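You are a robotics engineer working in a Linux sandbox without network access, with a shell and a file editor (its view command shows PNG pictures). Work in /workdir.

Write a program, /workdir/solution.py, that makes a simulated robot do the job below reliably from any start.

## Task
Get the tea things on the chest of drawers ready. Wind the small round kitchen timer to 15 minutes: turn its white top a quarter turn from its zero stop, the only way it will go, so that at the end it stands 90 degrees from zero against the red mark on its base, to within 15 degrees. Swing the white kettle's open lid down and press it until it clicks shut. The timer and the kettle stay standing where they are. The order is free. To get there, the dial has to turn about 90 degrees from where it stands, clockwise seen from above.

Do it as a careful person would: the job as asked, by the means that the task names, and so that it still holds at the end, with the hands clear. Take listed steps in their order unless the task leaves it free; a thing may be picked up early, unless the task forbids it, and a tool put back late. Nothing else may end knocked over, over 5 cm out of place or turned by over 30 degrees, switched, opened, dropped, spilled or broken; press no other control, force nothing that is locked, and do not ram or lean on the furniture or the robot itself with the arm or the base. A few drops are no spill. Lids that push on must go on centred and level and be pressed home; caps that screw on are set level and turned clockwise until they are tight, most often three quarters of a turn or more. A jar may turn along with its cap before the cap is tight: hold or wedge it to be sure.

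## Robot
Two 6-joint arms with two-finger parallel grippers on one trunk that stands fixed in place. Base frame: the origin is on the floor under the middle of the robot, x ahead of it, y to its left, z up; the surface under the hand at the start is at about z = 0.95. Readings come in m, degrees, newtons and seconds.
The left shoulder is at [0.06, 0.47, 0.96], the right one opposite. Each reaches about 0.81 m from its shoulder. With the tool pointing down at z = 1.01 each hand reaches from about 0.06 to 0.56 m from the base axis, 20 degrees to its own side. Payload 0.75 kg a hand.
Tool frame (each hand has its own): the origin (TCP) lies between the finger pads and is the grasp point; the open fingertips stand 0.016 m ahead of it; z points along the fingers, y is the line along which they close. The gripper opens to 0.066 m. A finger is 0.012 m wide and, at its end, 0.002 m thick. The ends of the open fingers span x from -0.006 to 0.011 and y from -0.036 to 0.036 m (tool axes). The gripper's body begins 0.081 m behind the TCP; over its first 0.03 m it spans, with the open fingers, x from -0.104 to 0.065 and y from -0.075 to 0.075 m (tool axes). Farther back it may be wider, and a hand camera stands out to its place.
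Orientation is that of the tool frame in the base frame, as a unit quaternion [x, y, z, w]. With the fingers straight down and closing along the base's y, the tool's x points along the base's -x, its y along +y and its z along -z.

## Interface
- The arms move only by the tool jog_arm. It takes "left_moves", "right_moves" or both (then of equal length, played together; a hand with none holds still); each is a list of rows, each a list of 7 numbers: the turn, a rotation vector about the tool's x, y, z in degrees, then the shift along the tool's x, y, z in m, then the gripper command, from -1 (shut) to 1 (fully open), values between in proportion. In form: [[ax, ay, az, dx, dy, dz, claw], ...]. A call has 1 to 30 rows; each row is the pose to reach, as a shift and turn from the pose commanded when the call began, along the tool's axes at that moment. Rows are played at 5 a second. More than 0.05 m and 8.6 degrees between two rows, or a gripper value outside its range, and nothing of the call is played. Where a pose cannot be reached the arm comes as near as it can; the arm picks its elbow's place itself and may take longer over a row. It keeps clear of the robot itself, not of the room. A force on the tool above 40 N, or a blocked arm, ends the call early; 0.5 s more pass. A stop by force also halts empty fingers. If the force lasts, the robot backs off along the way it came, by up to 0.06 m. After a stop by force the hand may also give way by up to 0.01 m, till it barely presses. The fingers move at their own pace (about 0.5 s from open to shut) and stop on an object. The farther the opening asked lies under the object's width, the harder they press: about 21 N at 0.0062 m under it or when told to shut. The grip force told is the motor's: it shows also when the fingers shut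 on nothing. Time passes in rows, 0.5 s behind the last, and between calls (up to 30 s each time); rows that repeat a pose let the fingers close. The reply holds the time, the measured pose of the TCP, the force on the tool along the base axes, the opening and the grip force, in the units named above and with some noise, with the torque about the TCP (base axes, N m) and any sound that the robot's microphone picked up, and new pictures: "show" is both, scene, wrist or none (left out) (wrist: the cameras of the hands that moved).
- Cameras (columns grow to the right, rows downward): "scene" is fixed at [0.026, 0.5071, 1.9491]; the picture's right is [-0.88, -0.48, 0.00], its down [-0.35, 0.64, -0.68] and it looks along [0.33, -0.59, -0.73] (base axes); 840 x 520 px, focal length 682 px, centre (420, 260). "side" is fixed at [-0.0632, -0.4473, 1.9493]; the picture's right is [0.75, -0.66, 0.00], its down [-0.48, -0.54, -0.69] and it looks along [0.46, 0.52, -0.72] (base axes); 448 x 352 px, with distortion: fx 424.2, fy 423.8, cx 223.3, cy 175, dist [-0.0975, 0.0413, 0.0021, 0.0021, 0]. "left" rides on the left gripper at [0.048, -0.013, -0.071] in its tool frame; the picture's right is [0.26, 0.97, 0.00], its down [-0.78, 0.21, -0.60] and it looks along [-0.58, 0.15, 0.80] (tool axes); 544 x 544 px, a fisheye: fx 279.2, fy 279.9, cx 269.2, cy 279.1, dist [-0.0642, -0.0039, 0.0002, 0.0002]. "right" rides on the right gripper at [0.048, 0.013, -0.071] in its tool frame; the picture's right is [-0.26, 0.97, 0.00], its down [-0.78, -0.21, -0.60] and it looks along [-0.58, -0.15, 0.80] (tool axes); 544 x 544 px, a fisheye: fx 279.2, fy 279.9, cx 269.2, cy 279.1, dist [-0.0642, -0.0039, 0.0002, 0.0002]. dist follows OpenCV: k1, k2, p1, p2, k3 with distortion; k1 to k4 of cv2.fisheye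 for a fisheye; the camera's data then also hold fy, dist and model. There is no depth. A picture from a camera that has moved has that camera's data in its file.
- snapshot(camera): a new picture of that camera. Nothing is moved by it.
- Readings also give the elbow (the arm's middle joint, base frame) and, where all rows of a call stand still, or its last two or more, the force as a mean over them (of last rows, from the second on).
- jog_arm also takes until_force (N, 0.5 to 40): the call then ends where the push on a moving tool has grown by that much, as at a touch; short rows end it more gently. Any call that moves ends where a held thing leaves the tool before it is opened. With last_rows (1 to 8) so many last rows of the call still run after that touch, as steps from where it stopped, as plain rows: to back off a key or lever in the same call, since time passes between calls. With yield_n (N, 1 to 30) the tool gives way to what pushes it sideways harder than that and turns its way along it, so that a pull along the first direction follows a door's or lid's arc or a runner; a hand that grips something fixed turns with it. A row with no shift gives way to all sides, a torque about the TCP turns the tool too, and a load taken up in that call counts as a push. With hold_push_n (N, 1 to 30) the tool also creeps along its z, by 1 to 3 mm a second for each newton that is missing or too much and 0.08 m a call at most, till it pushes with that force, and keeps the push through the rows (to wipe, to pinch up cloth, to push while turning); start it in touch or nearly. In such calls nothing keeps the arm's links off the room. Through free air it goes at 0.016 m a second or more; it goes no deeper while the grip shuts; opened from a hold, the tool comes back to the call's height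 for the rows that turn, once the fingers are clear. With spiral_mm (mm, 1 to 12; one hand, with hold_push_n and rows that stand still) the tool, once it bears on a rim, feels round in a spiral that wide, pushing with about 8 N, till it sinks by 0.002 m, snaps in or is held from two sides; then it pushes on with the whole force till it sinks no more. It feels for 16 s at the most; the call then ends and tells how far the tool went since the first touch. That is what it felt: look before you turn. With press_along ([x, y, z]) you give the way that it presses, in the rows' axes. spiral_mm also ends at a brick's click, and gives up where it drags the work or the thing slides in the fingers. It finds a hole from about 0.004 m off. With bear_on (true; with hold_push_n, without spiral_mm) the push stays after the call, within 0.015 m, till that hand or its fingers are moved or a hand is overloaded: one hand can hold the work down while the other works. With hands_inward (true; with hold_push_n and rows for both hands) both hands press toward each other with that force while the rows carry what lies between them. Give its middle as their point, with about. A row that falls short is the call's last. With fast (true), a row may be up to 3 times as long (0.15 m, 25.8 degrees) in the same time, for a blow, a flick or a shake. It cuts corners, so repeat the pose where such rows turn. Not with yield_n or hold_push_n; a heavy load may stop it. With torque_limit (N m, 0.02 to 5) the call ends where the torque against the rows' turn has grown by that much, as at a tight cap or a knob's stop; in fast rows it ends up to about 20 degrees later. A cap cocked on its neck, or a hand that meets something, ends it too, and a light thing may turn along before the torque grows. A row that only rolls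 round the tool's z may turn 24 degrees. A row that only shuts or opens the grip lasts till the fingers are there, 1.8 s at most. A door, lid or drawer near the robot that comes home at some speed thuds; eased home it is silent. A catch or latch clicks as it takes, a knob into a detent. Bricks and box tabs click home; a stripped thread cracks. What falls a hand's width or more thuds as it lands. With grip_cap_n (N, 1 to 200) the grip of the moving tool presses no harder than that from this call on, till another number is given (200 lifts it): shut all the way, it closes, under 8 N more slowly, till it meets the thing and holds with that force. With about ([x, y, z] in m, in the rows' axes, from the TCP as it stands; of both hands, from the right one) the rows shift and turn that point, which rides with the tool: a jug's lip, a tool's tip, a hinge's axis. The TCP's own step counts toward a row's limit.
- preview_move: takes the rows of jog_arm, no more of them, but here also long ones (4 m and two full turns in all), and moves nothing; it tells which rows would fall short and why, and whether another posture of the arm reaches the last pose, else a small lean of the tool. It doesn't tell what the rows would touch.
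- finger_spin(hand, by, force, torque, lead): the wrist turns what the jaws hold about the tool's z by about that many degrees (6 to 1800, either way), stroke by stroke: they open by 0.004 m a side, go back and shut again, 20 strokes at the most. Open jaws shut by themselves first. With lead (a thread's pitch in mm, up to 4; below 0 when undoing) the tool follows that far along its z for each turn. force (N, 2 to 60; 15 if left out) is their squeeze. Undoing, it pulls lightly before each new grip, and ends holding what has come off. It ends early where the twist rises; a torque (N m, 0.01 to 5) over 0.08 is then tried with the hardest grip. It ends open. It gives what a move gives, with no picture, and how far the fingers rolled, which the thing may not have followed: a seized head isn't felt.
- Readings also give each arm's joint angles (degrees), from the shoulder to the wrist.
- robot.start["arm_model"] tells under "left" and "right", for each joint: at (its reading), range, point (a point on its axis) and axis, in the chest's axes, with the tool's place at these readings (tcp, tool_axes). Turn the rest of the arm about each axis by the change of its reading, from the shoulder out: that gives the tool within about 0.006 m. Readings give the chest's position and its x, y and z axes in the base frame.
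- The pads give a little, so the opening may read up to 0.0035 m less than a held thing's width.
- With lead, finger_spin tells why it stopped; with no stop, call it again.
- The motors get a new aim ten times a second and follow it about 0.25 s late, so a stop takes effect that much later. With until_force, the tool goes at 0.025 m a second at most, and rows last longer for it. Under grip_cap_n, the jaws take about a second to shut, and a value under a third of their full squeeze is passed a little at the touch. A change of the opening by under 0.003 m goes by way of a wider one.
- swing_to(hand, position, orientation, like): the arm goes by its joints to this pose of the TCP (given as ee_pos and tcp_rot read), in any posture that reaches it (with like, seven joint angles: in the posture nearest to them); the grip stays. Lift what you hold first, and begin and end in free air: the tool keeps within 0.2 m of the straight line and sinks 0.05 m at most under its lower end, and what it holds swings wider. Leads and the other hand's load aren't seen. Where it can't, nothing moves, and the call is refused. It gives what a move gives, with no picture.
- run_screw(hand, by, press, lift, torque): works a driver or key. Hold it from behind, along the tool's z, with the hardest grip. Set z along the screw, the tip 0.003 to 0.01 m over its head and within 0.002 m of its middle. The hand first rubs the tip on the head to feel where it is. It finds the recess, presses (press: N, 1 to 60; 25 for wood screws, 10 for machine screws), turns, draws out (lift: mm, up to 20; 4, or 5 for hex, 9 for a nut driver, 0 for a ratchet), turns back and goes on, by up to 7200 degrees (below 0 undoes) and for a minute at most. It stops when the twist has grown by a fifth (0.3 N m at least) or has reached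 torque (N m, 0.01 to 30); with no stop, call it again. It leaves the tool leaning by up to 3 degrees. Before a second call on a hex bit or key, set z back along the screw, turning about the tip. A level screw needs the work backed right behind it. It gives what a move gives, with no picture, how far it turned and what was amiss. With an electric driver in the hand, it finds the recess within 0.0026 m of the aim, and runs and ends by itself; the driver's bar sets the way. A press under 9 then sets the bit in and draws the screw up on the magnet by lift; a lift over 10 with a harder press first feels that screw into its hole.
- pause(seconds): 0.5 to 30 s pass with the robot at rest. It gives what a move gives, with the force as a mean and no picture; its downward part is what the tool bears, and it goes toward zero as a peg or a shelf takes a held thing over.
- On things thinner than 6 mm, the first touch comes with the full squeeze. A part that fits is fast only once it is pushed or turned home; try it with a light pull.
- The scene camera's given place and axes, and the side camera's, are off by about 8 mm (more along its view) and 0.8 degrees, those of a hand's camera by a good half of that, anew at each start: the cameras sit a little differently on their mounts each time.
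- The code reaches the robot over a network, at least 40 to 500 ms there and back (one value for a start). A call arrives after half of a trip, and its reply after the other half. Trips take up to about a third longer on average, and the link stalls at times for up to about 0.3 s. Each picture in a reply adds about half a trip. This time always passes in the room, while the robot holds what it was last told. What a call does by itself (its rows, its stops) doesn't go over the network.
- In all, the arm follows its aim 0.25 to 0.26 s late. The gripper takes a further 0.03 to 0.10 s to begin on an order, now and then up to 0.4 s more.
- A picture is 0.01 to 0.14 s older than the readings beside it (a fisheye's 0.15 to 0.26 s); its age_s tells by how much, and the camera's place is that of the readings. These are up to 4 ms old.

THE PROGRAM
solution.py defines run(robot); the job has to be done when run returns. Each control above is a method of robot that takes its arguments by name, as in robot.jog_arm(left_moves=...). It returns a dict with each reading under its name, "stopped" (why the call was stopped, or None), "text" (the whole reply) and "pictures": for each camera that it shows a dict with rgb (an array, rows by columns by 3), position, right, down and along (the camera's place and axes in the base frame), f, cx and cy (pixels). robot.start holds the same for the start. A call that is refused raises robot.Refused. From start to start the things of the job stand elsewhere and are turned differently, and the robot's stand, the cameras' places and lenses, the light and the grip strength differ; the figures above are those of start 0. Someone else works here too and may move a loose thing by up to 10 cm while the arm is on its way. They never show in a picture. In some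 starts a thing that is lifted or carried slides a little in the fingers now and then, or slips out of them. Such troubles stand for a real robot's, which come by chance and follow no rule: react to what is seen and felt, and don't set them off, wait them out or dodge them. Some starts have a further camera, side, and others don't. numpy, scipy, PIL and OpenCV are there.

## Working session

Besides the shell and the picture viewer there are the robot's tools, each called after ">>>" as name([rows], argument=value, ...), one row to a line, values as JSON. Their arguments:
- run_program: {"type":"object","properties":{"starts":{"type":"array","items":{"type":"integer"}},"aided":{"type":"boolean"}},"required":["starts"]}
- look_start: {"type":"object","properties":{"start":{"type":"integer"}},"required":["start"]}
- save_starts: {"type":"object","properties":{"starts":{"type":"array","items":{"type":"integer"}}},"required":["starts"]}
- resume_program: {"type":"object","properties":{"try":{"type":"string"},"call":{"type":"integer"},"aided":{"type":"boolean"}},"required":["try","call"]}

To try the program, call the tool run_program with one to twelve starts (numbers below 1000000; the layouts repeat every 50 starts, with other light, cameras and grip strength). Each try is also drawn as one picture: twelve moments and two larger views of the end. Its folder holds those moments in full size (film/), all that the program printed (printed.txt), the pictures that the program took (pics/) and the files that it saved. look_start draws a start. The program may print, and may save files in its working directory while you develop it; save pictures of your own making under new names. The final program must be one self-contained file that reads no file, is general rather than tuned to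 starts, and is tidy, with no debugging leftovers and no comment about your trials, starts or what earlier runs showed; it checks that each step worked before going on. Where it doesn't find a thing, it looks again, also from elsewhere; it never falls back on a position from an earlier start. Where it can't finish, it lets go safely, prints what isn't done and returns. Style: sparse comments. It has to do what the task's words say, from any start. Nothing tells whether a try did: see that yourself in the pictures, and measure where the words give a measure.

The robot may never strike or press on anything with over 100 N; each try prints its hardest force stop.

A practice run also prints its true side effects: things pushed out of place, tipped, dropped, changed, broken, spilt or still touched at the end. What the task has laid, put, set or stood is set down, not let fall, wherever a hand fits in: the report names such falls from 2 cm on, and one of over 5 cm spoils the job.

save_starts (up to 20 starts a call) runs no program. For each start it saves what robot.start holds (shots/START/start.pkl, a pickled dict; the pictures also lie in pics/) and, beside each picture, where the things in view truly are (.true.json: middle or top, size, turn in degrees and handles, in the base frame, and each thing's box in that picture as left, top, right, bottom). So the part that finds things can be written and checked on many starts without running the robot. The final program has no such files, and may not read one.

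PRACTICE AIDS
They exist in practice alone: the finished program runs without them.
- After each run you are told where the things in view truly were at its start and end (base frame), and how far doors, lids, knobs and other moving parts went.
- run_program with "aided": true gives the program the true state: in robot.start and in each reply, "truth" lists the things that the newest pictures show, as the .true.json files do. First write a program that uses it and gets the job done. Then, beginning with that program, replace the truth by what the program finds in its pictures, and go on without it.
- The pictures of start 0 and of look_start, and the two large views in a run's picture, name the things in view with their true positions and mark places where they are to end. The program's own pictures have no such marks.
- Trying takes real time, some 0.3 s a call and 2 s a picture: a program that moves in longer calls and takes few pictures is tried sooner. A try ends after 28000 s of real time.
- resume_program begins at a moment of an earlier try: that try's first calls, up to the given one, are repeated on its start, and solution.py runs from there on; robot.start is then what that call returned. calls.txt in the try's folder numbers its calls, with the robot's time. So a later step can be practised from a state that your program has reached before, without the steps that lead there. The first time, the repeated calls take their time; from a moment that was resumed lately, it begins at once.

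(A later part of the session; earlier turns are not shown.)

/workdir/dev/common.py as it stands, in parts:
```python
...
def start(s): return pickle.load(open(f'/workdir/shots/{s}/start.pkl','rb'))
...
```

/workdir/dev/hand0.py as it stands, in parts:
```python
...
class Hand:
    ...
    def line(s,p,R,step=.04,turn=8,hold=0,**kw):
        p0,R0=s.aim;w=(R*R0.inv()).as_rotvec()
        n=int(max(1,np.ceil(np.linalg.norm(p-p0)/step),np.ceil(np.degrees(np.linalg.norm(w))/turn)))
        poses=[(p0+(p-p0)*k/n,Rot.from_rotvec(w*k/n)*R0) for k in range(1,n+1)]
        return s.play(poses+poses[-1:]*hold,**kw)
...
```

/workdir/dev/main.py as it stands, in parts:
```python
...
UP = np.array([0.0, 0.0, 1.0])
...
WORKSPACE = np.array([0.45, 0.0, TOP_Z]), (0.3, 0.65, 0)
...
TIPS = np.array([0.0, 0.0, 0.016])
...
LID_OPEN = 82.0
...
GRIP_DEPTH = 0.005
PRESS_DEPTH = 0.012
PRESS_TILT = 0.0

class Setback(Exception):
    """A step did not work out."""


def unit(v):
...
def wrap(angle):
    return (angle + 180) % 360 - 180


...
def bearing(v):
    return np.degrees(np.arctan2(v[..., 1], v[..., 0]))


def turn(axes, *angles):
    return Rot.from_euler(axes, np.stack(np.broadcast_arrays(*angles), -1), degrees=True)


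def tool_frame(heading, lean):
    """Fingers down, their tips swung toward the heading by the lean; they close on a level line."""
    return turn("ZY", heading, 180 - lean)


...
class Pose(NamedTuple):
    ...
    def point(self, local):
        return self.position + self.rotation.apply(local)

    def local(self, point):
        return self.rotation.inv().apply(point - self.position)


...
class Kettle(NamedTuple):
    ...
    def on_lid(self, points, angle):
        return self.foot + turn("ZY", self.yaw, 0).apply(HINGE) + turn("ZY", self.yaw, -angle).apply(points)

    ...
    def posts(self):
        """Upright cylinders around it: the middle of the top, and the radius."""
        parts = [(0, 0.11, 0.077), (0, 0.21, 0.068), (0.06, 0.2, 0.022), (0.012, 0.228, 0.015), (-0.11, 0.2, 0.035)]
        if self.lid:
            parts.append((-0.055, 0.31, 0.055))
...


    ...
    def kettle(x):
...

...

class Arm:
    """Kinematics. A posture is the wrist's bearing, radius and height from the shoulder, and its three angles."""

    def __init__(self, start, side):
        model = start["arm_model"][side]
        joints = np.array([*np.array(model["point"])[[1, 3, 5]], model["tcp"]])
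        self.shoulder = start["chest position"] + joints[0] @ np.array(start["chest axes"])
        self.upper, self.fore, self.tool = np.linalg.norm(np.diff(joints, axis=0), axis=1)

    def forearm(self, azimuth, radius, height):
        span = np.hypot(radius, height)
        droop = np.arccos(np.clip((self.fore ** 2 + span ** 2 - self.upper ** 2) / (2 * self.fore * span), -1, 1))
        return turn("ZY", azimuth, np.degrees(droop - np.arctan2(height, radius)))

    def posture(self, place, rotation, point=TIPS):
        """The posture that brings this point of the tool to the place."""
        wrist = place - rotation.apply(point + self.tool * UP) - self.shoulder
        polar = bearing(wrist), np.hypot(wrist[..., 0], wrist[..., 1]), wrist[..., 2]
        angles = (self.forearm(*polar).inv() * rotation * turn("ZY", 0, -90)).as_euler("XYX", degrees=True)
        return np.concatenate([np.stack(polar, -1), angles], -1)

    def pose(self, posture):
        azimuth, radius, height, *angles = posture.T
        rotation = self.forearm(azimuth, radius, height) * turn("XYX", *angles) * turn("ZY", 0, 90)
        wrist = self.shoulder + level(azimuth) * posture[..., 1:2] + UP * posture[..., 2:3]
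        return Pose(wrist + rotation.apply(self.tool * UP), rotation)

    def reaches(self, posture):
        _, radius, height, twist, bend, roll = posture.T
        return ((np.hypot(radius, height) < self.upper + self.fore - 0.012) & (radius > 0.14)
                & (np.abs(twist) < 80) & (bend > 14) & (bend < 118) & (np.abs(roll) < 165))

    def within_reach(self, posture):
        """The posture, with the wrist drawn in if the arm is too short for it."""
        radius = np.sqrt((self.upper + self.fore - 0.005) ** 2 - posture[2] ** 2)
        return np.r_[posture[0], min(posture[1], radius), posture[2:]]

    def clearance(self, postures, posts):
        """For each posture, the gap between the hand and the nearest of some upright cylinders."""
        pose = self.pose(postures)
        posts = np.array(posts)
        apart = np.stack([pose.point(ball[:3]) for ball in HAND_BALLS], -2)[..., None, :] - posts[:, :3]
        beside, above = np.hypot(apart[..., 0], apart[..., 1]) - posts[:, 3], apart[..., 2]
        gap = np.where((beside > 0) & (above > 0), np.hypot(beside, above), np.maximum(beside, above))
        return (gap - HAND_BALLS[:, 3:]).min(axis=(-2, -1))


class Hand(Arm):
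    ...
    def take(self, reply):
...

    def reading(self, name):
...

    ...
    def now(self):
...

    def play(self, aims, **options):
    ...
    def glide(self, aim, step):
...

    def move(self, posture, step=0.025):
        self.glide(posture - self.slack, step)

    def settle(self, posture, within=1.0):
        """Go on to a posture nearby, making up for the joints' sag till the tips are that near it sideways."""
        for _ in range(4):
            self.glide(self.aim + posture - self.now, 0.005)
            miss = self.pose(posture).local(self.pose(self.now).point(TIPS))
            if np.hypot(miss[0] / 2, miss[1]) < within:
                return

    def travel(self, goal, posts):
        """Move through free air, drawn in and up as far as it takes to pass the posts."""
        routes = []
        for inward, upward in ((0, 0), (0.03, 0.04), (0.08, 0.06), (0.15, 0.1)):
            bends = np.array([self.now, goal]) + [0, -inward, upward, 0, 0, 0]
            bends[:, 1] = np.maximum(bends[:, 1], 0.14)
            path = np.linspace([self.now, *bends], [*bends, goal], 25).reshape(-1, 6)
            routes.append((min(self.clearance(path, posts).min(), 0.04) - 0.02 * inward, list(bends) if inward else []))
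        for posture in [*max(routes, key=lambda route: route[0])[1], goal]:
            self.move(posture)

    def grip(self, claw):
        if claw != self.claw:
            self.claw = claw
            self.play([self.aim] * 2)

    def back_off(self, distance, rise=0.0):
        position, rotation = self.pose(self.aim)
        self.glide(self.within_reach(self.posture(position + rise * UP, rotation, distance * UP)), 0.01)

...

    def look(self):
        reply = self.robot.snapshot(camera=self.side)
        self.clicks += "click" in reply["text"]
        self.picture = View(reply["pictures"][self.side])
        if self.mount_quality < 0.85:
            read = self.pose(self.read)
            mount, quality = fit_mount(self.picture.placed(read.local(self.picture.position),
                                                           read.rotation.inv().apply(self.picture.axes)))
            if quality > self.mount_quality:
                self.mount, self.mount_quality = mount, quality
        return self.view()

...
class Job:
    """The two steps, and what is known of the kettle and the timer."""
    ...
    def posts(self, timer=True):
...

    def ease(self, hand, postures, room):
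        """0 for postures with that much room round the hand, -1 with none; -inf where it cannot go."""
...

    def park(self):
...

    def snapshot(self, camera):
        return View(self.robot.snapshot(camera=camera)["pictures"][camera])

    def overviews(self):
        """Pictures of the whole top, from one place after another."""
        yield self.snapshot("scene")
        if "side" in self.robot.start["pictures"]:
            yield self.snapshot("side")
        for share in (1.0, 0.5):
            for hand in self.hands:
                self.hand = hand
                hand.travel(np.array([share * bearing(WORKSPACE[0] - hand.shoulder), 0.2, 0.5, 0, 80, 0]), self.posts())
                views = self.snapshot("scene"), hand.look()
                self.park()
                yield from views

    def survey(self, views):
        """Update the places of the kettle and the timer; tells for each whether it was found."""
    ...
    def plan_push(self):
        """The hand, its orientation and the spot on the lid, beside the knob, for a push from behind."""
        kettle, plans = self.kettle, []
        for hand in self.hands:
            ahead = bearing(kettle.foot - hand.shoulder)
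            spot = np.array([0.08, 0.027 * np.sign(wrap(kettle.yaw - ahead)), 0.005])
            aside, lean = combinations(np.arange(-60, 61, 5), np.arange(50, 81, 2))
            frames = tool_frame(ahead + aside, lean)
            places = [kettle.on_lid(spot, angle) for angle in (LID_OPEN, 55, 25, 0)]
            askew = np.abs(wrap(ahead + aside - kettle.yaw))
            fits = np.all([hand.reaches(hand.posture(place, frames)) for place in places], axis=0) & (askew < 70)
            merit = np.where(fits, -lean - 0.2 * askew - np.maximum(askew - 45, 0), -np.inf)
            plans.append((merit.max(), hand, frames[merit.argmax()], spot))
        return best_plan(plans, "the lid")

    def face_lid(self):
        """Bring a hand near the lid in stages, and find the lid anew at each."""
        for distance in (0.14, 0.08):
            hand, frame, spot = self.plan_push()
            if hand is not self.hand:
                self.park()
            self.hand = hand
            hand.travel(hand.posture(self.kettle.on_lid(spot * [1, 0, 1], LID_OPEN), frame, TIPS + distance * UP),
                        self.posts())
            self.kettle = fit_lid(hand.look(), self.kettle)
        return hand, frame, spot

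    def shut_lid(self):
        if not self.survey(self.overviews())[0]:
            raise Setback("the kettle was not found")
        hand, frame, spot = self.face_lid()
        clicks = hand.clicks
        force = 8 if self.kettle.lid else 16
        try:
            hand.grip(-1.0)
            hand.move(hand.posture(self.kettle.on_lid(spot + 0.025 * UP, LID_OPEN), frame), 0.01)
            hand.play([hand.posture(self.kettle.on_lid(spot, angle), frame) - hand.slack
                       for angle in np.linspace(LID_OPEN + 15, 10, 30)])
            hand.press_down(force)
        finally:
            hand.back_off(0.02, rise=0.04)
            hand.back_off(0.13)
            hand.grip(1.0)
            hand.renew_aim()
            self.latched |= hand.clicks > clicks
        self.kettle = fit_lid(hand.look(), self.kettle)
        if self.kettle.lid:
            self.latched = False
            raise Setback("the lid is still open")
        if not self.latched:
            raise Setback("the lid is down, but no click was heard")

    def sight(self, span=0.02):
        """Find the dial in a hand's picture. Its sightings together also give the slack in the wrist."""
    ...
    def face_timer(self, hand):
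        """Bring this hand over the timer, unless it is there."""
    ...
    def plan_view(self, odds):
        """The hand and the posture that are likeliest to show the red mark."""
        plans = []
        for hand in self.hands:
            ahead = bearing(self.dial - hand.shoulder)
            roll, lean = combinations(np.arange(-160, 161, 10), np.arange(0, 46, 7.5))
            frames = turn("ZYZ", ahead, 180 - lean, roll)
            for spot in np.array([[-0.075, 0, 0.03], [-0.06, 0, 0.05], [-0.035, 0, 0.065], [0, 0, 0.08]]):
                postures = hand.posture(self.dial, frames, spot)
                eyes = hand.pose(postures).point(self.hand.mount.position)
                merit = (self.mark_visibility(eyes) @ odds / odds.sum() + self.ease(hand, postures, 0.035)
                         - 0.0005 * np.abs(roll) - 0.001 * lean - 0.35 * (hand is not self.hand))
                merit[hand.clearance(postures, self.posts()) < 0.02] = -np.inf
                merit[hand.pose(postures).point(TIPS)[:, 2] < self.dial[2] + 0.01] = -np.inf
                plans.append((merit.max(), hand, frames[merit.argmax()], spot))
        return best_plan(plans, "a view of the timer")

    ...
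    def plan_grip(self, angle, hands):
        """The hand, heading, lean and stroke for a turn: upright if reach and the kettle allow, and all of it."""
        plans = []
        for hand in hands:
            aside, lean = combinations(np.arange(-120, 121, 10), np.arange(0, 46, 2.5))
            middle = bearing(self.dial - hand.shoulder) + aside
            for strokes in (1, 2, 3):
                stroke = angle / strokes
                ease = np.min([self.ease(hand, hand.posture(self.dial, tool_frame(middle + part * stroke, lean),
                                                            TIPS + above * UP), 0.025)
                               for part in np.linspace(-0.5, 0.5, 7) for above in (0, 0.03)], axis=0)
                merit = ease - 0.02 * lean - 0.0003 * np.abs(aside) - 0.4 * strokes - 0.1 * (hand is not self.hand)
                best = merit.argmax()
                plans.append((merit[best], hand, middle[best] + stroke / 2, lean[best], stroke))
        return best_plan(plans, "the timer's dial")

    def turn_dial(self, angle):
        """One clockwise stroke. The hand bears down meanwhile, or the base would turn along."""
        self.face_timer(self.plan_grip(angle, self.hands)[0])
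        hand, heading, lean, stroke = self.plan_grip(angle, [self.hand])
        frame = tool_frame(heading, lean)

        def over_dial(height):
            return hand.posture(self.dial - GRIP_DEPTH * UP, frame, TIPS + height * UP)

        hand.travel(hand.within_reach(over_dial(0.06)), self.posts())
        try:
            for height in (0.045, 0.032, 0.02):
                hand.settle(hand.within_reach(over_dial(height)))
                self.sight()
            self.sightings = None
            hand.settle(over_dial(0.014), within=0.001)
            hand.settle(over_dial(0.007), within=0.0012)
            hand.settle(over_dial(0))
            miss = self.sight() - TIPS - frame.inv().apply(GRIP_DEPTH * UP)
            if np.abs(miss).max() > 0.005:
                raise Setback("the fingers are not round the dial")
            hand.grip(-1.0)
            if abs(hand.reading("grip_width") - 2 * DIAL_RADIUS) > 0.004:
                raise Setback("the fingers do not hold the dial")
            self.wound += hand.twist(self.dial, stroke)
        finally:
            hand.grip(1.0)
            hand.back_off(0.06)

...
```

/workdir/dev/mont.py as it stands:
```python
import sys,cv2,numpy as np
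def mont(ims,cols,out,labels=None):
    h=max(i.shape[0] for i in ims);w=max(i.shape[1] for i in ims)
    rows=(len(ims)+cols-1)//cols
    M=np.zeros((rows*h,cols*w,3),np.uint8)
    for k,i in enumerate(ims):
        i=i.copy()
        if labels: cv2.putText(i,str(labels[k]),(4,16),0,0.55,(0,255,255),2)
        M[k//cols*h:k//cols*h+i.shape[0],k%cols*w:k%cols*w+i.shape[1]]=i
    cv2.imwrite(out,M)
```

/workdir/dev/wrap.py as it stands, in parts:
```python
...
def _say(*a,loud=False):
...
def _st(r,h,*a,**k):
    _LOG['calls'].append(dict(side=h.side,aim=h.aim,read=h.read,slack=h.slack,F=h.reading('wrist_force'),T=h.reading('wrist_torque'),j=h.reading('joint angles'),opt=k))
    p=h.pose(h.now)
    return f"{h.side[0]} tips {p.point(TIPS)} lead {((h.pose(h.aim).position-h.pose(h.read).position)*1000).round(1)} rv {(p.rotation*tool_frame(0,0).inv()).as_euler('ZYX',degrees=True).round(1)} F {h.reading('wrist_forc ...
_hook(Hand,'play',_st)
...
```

View /workdir/runs/008_start8/film.png

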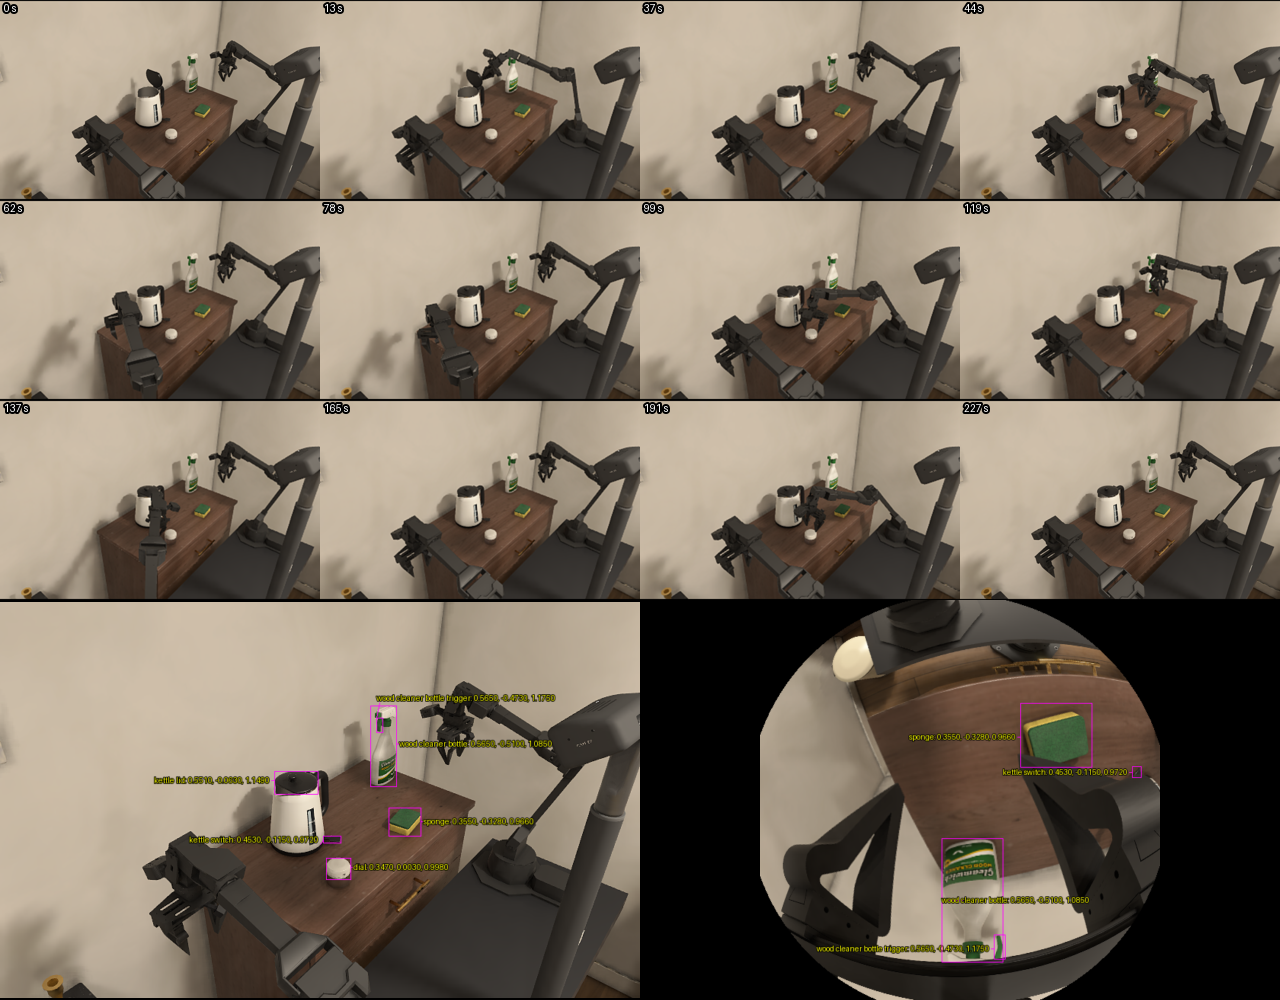

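```bash
cd /workdir/dev; cat > j1.py <<'E'
import sys
from common import *
from main import *
np.set_printoptions(suppress=True,precision=2,linewidth=220,floatmode='fixed',sign=' ')
def q6(a,P):
    s=np.hypot(P[1],P[2]);r=np.arctan2(P[2],P[1])
    e1=r+np.arccos(np.clip((a.upper**2+s*s-a.fore**2)/(2*a.upper*s),-1,1));e2=r-np.arccos(np.clip((a.fore**2+s*s-a.upper**2)/(2*a.fore*s),-1,1))
    return np.r_[P[0],-np.degrees(e1),np.degrees(e1-e2),P[3:]]
def fk(a,q):
    R1=turn('ZY',q[0],q[1]);R2=turn('ZY',q[0],q[1]+q[2]);R=R2*turn('XYX',*q[3:])
    return a.shoulder+R1.apply([a.upper,0,0])+R2.apply([a.fore,0,0])+R.apply([a.tool,0,0]),R
def jac(a,q):
    p,R=fk(a,q);J=[]
    for i in range(6):
        p2,R2=fk(a,q+np.eye(6)[i]*1e-3);J.append(np.r_[p2-p,(R2*R.inv()).as_rotvec()]/np.radians(1e-3))
    return np.array(J)
if __name__=='__main__':
  L=pickle.load(open(sys.argv[1]+'/log.pkl','rb'))['calls'];prev={}
  for i,c in list(enumerate(L)):
    a=Arm(start(0),c['side']);qa,qr=q6(a,c['aim']),q6(a,c['read']);tau=jac(a,qr)@np.r_[c['F'],c['T']]
    if int(sys.argv[2])<=i<int(sys.argv[3]):print(f'{i:3d}',c['side'][0],'dcmd',' '.join(f'{x:6.2f}' for x in qa-prev.get(c['side'],qa)),'| read-cmd',' '.join(f'{x:5.2f}' for x in qr-qa),'| tau',' '.join(f'{x:5.2f}' for x in tau))
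    prev[c['side']]=qa
E
python j1.py ../runs/008_start8 20 56
```

```text
 20 l dcmd  -0.50   0.59   8.33   0.72  -8.30   0.14 | read-cmd -0.02 -0.11  0.02  0.35  0.22 -0.28 | tau  0.62 -3.21 -2.80  0.12 -0.82 -0.01
 21 l dcmd  -0.02  -5.53   0.87   0.35   0.22  -0.28 | read-cmd -0.22  2.67 -0.58  0.56  0.39  0.06 | tau  0.05  1.87 -0.65 -0.09 -1.97 -0.00
 22 l dcmd   6.31   4.46   1.00  -0.16  10.67  55.98 | read-cmd -0.35  0.09 -0.14  0.58 -0.28 -0.48 | tau -0.09 -0.62  1.47  0.00  1.60 -0.07
 23 l dcmd   0.00   6.62  -3.34   0.00   0.00   0.00 | read-cmd -0.12  0.13  0.26  0.65  0.11 -0.28 | tau -0.18  3.19  6.90 -0.02  5.09 -0.03
 24 l dcmd  53.16 -52.30  43.18  -0.04   9.53 -55.14 | read-cmd  0.06  1.15 -0.55  0.13 -0.01  0.34 | tau  0.09  0.39 -3.33  0.17 -2.65  0.02
 25 r dcmd  58.58  35.02 -42.61  -0.12 -12.75  -0.27 | read-cmd -0.18 -0.28  1.27  0.03  0.30  0.01 | tau -0.21  2.96  6.95 -0.15  5.60 -0.02
 26 r dcmd   0.72   7.78  -1.74  -1.95  -1.27  -2.27 | read-cmd  0.04  0.16  1.14  0.01  0.03  0.41 | tau -0.50  3.55  7.38 -0.09  5.62  0.07
 27 r dcmd  -0.97   9.10  -6.97   1.34   3.57  -0.02 | read-cmd  0.21  0.03  1.34 -0.29 -0.16 -0.01 | tau  0.34  4.10  7.42 -0.02  5.82  0.03
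 28 r dcmd  -4.32   5.41  -7.87   8.55   5.82 -48.59 | read-cmd  0.09  0.45  0.60 -0.26 -0.03  0.23 | tau  1.22  4.69  7.40 -0.14  6.24  0.08
 29 r dcmd   0.14  -2.02   5.21   0.12  -4.12  -0.60 | read-cmd -0.03  2.36  0.55 -0.18 -0.23  0.14 | tau -1.22 -3.18 -7.46 -0.05 -6.77  0.09
 30 r dcmd   0.38  -2.38   3.45  -0.20  -2.91  -0.06 | read-cmd -0.12  2.91 -0.57 -0.10  0.67  0.16 | tau -1.10 -2.05 -6.66  0.11 -6.32 -0.04
 31 r dcmd   0.22  -1.26   4.68  -0.11  -3.55  -0.29 | read-cmd -0.11  3.14 -0.95  0.02  0.93  0.31 | tau -1.89 -2.46 -7.49 -0.07 -6.59  0.04
 32 r dcmd   0.06  -0.23   1.50  -0.12  -1.43  -0.25 | read-cmd -0.03  3.15 -1.06 -0.01  1.19  0.57 | tau -1.55 -2.44 -7.43  0.01 -6.41  0.01
 33 r dcmd  -0.08   0.05   0.01   0.03  -0.25  -0.26 | read-cmd -0.01  2.67  0.00  0.07  0.16  0.12 | tau -0.20 -0.68 -4.29  0.18 -4.11  0.03
 34 r dcmd   0.08   0.31   0.58  -0.09  -0.38   0.36 | read-cmd -0.10  2.22  0.89  0.04 -0.42 -0.36 | tau -1.35 -2.41 -7.56  0.11 -6.34 -0.02
 35 r dcmd   0.19   0.40   0.52   0.01  -0.77   0.40 | read-cmd -0.20  1.86  1.29  0.00 -0.54 -0.41 | tau -1.26 -2.69 -7.32 -0.07 -5.84 -0.00
 36 r dcmd   0.00   0.00   0.00   0.00   0.00   0.00 | read-cmd -0.05  1.80  1.28 -0.25 -0.50 -0.18 | tau -1.11 -1.62 -6.09 -0.16 -5.27 -0.00
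 37 r dcmd   0.00  -0.53   3.22   0.00   0.00   0.00 | read-cmd -0.07  1.25 -0.12 -0.31 -0.30 -0.24 | tau -0.55 -1.95 -3.08 -0.09 -2.48 -0.07
 38 r dcmd   6.24   0.73  -1.24 -14.98   0.87  99.28 | read-cmd -0.18  0.99  0.06  0.21  0.48 -0.30 | tau -0.51  0.98  6.19  0.11  5.59 -0.03
 39 r dcmd  -0.00   0.58  -3.31  -0.00  -0.00  -0.00 | read-cmd -0.14  0.58  0.84  0.18  0.05 -0.14 | tau -0.89  3.84  7.38 -0.01  5.51 -0.03
 40 r dcmd   0.00   0.00   0.00   0.00   0.00   0.00 | read-cmd -0.14  0.58  0.83  0.13 -0.26 -0.36 | tau  0.06  0.34  1.53  0.10  1.52 -0.03
 41 r dcmd   0.66   4.60 -20.17  -0.41  16.17  -1.01 | read-cmd -0.05  0.25  0.81  0.12 -0.06  0.35 | tau -0.77  3.66  5.96  0.05  5.64 -0.02
 42 r dcmd -61.90 -57.56  64.75   7.91   1.30 -48.79 | read-cmd  0.26  1.53 -0.24 -0.26 -0.09  0.17 | tau  0.17 -0.09 -4.26  0.18 -2.85  0.07
 43 l dcmd -58.97  40.33 -50.82  -0.00  -9.86  -0.21 | read-cmd -0.28  0.13  0.26  0.68  0.49  0.07 | tau  0.10  3.64  6.83 -0.01  5.54  0.03
 44 l dcmd   0.38   3.80   4.14  -0.90  -3.65  -0.50 | read-cmd -0.46 -0.28  0.12  0.84 -0.06  0.04 | tau -0.20 -3.50 -3.09  0.04 -1.02  0.01
 45 l dcmd  -0.70   8.81  -6.54   0.98   3.22   0.11 | read-cmd -0.10 -0.32  1.41  0.62 -0.56 -0.16 | tau  0.15  4.10  7.39 -0.13  5.89  0.04
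 46 l dcmd  -0.10  -6.09   3.21   0.62  -0.56  -0.16 | read-cmd -0.16  2.17  0.08  0.54  0.16 -0.10 | tau -0.16 -2.99 -7.51 -0.07 -6.62  0.01
 47 l dcmd   7.25   0.56   7.36  -0.51   2.64  66.95 | read-cmd -0.30  1.64 -1.33  0.63  0.66 -0.21 | tau -0.44 -1.97 -4.12 -0.02 -3.29 -0.08
 48 l dcmd   0.00   6.80  -3.80   0.00   0.00   0.00 | read-cmd -0.01  0.01  0.47  0.63  0.26 -0.08 | tau -0.24  3.56  7.18 -0.17  5.55 -0.06
 49 l dcmd  -0.01  -6.84   4.34   0.63   0.26  -0.08 | read-cmd  0.07  2.42 -0.46  0.48  0.13  0.13 | tau -0.37 -1.96 -7.07 -0.09 -6.09  0.01
 50 l dcmd  -8.54   5.54 -18.04   2.12   5.09 -86.62 | read-cmd  0.04 -0.01  0.70  0.53  0.07  0.55 | tau  0.91  4.12  6.82  0.15  6.10  0.03
 51 l dcmd   0.00   6.78  -4.05   0.00   0.00   0.00 | read-cmd -0.00  0.12  0.71  0.67 -0.12  0.15 | tau  0.11  4.48  6.53 -0.12  5.75  0.02
 52 l dcmd   0.08  -2.30   6.37  -0.74  -4.63  -0.31 | read-cmd -0.10  2.15 -0.85  0.60  0.45  0.16 | tau -0.37 -3.41 -5.97  0.12 -5.24  0.01
 53 l dcmd   0.14  -3.06   6.00   0.08  -4.30  -0.29 | read-cmd -0.28  3.00 -0.88  0.61  0.53  0.03 | tau -0.84 -3.26 -7.82 -0.21 -7.03  0.01
 54 l dcmd   0.22  -1.43   3.45   0.00  -2.82   0.00 | read-cmd -0.23  2.50  0.08  0.49  0.06 -0.01 | tau -0.28 -3.35 -7.96  0.03 -6.67  0.01
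 55 l dcmd  -0.00   0.21   0.69   0.08  -0.79   0.04 | read-cmd -0.07  2.25  0.27  0.39 -0.01  0.06 | tau -0.55 -2.68 -7.49 -0.08 -6.47 -0.03
```

```bash
cd /workdir/dev; cat > j2.py <<'E'
from j1 import *
import matplotlib;matplotlib.use('Agg');import matplotlib.pyplot as plt
E
python j2.py 2>&1 | tail -1; cat > j2.py <<'E'
from j1 import *
def plot(X,Y,C,name):
    im=np.full((300,320,3),255,np.uint8);X=np.array(X);Y=np.array(Y)
    f=lambda x,y:(int(20+280*(x-X.min())/np.ptp(X)),int(280-250*(y-Y.min())/np.ptp(Y)))
    cv2.line(im,f(X.min(),0),f(X.max(),0),(200,200,200));cv2.line(im,f(0,Y.min()),f(0,Y.max()),(200,200,200))
    for x,y,c in zip(X,Y,C):cv2.circle(im,f(x,y),2,c,-1)
    cv2.putText(im,f'{name} x{X.min():.2f}..{X.max():.2f} y{Y.min():.1f}..{Y.max():.1f}',(2,14),0,.42,(0,0,0));return im
ims=[]
for run in sys.argv[1:]:
    L=pickle.load(open(run+'/log.pkl','rb'))['calls'];prev={};D=[]
    for c in L:
        a=Arm(start(0),c['side']);qa,qr=q6(a,c['aim']),q6(a,c['read']);J=jac(a,qr);a.tool=0;Jw=jac(a,qr)
        D.append([qr-prev.get(c['side'],qr),qr-qa,np.r_[Jw[:3,:3]@c['F'],J[3:,3:]@c['T']],np.full(6,c['read'][1])]);prev[c['side']]=qr
    D=np.array(D)
    for j in range(6):ims.append(plot(D[:,1,j],D[:,2,j],[(0,0,0)]*len(D),f'tau{j+1}/lag'))
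    for j in range(6):ims.append(plot(D[:,3,j],D[:,1,j],[(0,0,255) if d>.2 else (255,0,0) if d<-.2 else (0,200,0) for d in D[:,0,j]],f'lag{j+1}/rad'))
mont(ims,6,'m0.png')
E
python j2.py ../runs/008_start8 ../runs/008_start0
```

```text
ModuleNotFoundError: No module named 'matplotlib'
```

View /workdir/dev/m0.png

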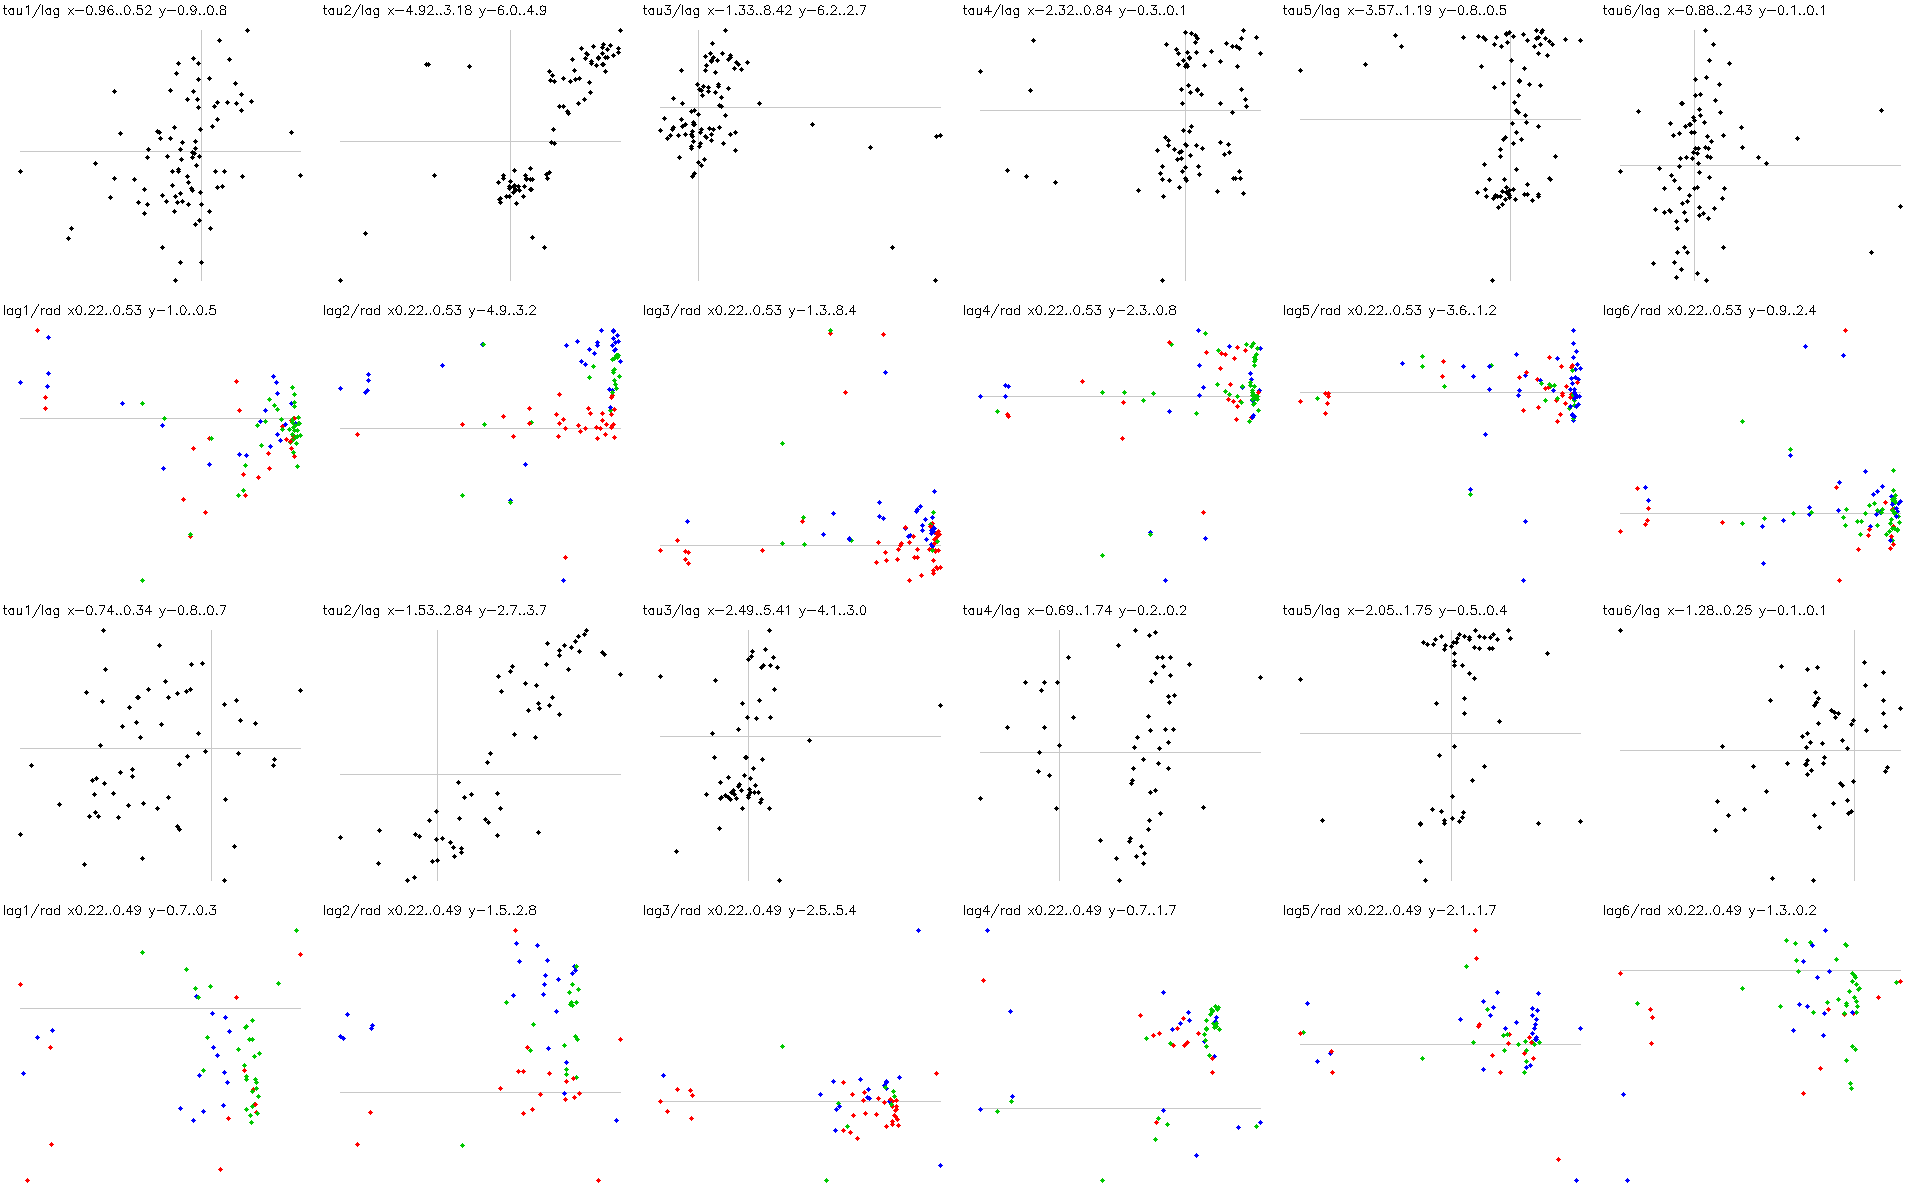

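```bash
cd /workdir/dev; python - <<'E'
s=open('main.py').read()
def cut(a,b,new):
    global s
    i=s.index(a);j=s.index(b,i);s=s[:i]+new+s[j:]
def rep(a,b):
    global s
    assert s.count(a)==1,(a,s.count(a));s=s.replace(a,b)
cut('class Arm:','    def clearance(','''class Arm:
    """Kinematics. A posture is six joint angles: bearing, shoulder (down), elbow, and the wrist's three."""

    def __init__(self, start, side):
        model = start["arm_model"][side]
        joints = np.array([*np.array(model["point"])[[1, 3, 5]], model["tcp"]])
        self.shoulder = start["chest position"] + joints[0] @ np.array(start["chest axes"])
        self.upper, self.fore, self.tool = np.linalg.norm(np.diff(joints, axis=0), axis=1)

    def posture(self, place, rotation, point=TIPS):
        """The posture that brings this point of the tool to the place; stretched out, if that is too far."""
        wrist = place - rotation.apply(point + self.tool * UP) - self.shoulder
        span = np.linalg.norm(wrist, axis=-1)
        elbow = np.arccos(np.clip((span ** 2 - self.upper ** 2 - self.fore ** 2) / (2 * self.upper * self.fore), -1, 1))
        rise = np.arcsin(wrist[..., 2] / span) + np.arctan2(np.sin(elbow), self.upper / self.fore + np.cos(elbow))
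        arm = bearing(wrist), -np.degrees(rise), np.degrees(elbow)
        hand = turn("ZY", arm[0], arm[1] + arm[2]).inv() * rotation * turn("ZY", 0, -90)
        return np.concatenate([np.stack(arm, -1), hand.as_euler("XYX", degrees=True)], -1)

    def pose(self, posture):
        azimuth, shoulder, elbow, *wrist = posture.T
        upper, fore = turn("ZY", azimuth, shoulder), turn("ZY", azimuth, shoulder + elbow)
        rotation = fore * turn("XYX", *wrist) * turn("ZY", 0, 90)
        links = upper.apply([self.upper, 0, 0]) + fore.apply([self.fore, 0, 0]) + rotation.apply(self.tool * UP)
        return Pose(self.shoulder + links, rotation)

    def reaches(self, posture):
        _, shoulder, elbow, twist, bend, roll = posture.T
        return ((shoulder > -130) & (elbow > 22) & (elbow < 150)
                & (np.abs(twist) < 80) & (bend > 14) & (bend < 118) & (np.abs(roll) < 165))

    def levers(self, posture):
        """How far the tips sink per degree of each joint."""
        heights = self.pose(posture + np.vstack([np.zeros(6), np.eye(6)])).point(TIPS)[:, 2]
        return heights[0] - heights[1:]

    def raised(self, posture, height):
        """The posture lifted by the shoulder alone, which keeps the other joints' friction out of it."""
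        return posture - SHOULDER * height / self.levers(posture)[1]

''')
cut('    def move(self, posture','    def grip(self','''    def move(self, posture, step=0.025):
        lag = SHOULDER_LAG * self.levers(posture)[1] if posture[1] < self.now[1] else 0
        self.glide(posture - self.slack - lag * SHOULDER, step)

    def settle(self, posture, within):
        """Go on to a posture nearby, making up for the joints' lag till the tips are that near it."""
        for _ in range(7):
            self.glide(self.aim + posture - self.now, 0.005)
            miss = self.pose(posture).local(self.pose(self.now).point(TIPS)) - TIPS
            if np.linalg.norm(miss * [0.6, 1, 0.6]) < within:
                return

    def travel(self, goal, posts):
        """Move through free air, as high as it takes to pass the posts."""
        routes = []
        for lift in (0, 0.04, 0.1, 0.2):
            bends = [self.raised(self.now, lift), self.raised(goal, lift)]
            path = np.linspace([self.now, *bends], [*bends, goal], 25).reshape(-1, 6)
            routes.append((min(self.clearance(path, posts).min(), 0.04) - 0.05 * lift, bends if lift else []))
        for posture in [*max(routes, key=lambda route: route[0])[1], goal]:
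            self.move(posture)

''')
cut('    def back_off(','    def look(self','''    def lift(self, height):
        self.move(self.raised(self.now, height), 0.01) if self.reply["stopped"] else self.glide(
            self.raised(self.aim, height) - SHOULDER * SHOULDER_LAG * self.levers(self.now)[1], 0.01)

    def press_down(self, force):
        down = self.pose(self.now).rotation.inv().apply(-UP)
        self.play([self.aim] * 15, hold_push_n=force, press_along=down.tolist())

    def renew_aim(self):
        """An absolute move to where the hand is makes the commanded pose known."""
        self.aim = self.read
        self.take(self.robot.swing_to(hand=self.side, position=self.reading("ee_pos").tolist(),
                                      orientation=self.reading("tcp_rot").tolist(),
                                      like=self.reading("joint angles").tolist()))

    def twist(self, centre, angle):
        """Turn clockwise about the vertical through centre, bearing down; gives how far the hand went round."""
        start, lag = self.pose(self.now), self.aim - self.now
        turns = turn("ZY", np.linspace(0, -angle, int(abs(angle) / 5) + 2), 0)
        postures = self.posture(centre, turns * start.rotation, start.local(centre))
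        aims = np.array([p + lag + PRESS_FORCE * self.levers(p) * GIVE for p in postures])
        if FEED:
            rate = np.gradient(postures, axis=0)
            aims[:, 1] += FEED * SHOULDER_LAG * self.levers(self.now)[1] * np.clip(rate[:, 1] / 0.15, -1, 0)
        self.play([*np.linspace(self.aim, aims[0], 6)[1:], aims[0]])
        self.play([*aims, aims[-1]])
        self.glide(self.now + lag, 0.008)
        return -(self.pose(self.now).rotation * start.rotation.inv()).as_rotvec(degrees=True)[2]

''')
cut('PRESS_DEPTH = ','\n\n\nclass Setback','''PRESS_FORCE = 8.0
FEED = 0

SHOULDER = np.eye(6)[1]
# Degrees by which a joint trails, per lever (m per degree): the shoulder as it rises, and each joint per newton.
SHOULDER_LAG = 250.0
GIVE = np.degrees(1) ** 2 / np.array([80, 80, 80, 40, 40, 40])''')
rep('''            if hand is not self.hand:
                self.park()
            self.hand = hand
            hand.travel(hand.posture(self.kettle.on_lid(spot * [1, 0, 1], LID_OPEN), frame, TIPS + distance * UP),
                        self.posts())''','''            self.use(hand)
            hand.travel(hand.posture(self.kettle.on_lid(spot * [1, 0, 1], LID_OPEN), frame, TIPS + distance * UP),
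                        self.posts())''')
rep('''    def snapshot(self, camera):''','''    def use(self, hand):
        if hand is not self.hand:
            self.park()
            self.hand = hand
            hand.renew_aim()

    def snapshot(self, camera):''')
rep('''                self.hand = hand
                hand.travel(np.array([share * bearing(WORKSPACE[0] - hand.shoulder), 0.2, 0.5, 0, 80, 0]), self.posts())''','''                self.use(hand)
                hand.travel(np.array([share * bearing(WORKSPACE[0] - hand.shoulder), -95, 55, 0, 80, 0]), self.posts())''')
rep('''        self.park()
        self.hand, self.sightings = hand, []''','''        self.use(hand)
        self.sightings = []''')
rep("np.arange(50, 81, 2))","np.arange(60, 81, 2))")
rep('''            hand.play([hand.posture(self.kettle.on_lid(spot, angle), frame) - hand.slack
                       for angle in np.linspace(LID_OPEN + 15, 10, 30)])''','''            for angle in (70, 50, 30, 10):
                hand.move(hand.posture(self.kettle.on_lid(spot, angle), frame), 0.005)''')
rep('''            hand.back_off(0.02, rise=0.04)
            hand.back_off(0.13)
            hand.grip(1.0)
            hand.renew_aim()
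''','''            hand.lift(0.08)
            hand.renew_aim()
            hand.move(hand.posture(self.kettle.on_lid(spot * [1, 0, 1], LID_OPEN), frame, TIPS + 0.12 * UP))
            hand.grip(1.0)
''')
cut('        def over_dial(height):','            hand.grip(-1.0)','''        def over_dial(height):
            return hand.raised(hand.posture(self.dial, frame, TIPS - GRIP_DEPTH * UP), height)

        hand.travel(over_dial(0.08), self.posts())
        try:
            for height in (0.05, 0.03):
                hand.settle(over_dial(height), 0.003)
                self.sight()
            self.sightings = None
            for height in (0.018, 0):
                hand.settle(over_dial(height), 0.001)
            if np.abs(self.sight() - TIPS + GRIP_DEPTH * UP).max() > 0.005:
                raise Setback("the fingers are not round the dial")
''')
rep("            hand.back_off(0.06)","            hand.lift(0.07)")
cut('                ease = np.min([self.ease(hand','                merit = ease -','''                ease = np.min([self.ease(hand, hand.posture(self.dial, tool_frame(middle + part * stroke, lean)), 0.025)
                               for part in np.linspace(-0.5, 0.5, 7)], axis=0)
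''')
rep("0.1 * (hand is not self.hand)","0.2 * (hand is not self.hand)")
rep("self.dial[2] + 0.01]","self.dial[2] + 0.02]")
rep("[[-0.075, 0, 0.03], [-0.06, 0, 0.05]","[[-0.08, 0, 0.04], [-0.06, 0, 0.055]")
open('main.py','w').write(s)
w=open('wrap.py').read().replace(" span {np.hypot(*h.read[1:3]):.3f}"," dq {(h.aim-h.read)[1:3].round(1)} el {h.read[2]:.0f}");open('wrap.py','w').write(w)
E
cat > x1.py <<'E'

def _run(robot):
    global PRESS_FORCE,FEED
    j=Job(robot);j.survey(j.overviews());h=j.plan_grip(93,j.hands)[0];j.face_timer(h)
    pg=j.plan_grip;sign=1
    def tr():
        j.sight();T=_S['T'];return np.r_[T['dial']['now'],T['kitchen timer']['yaw'],np.array(T['dial']['centre'][:2])*1000]
    a=tr()
    for lean,PRESS_FORCE,FEED in ((0,8,0),(0,4,0),(0,12,0),(22,8,0),(22,8,1),(22,12,1)):
        def plan(angle,hands):
            r=list(pg(angle,hands));r[2]=max(r[2],lean);return r
        j.plan_grip=lambda angle,hands:plan(angle,[h])
        ang=93 if a[0]<200 else -93
        try:j.turn_dial(ang)
        except Setback as e:print(e)
        b=tr();d=b-a;d[1]=wrap(d[1]);_say('lean',lean,'F',PRESS_FORCE,'feed',FEED,'dial,base,dx,dy',d.round(),loud=True);a=b
E
cd ..; cat dev/main.py dev/wrap.py dev/x1.py > solution.py
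```

```text
(no output)
```

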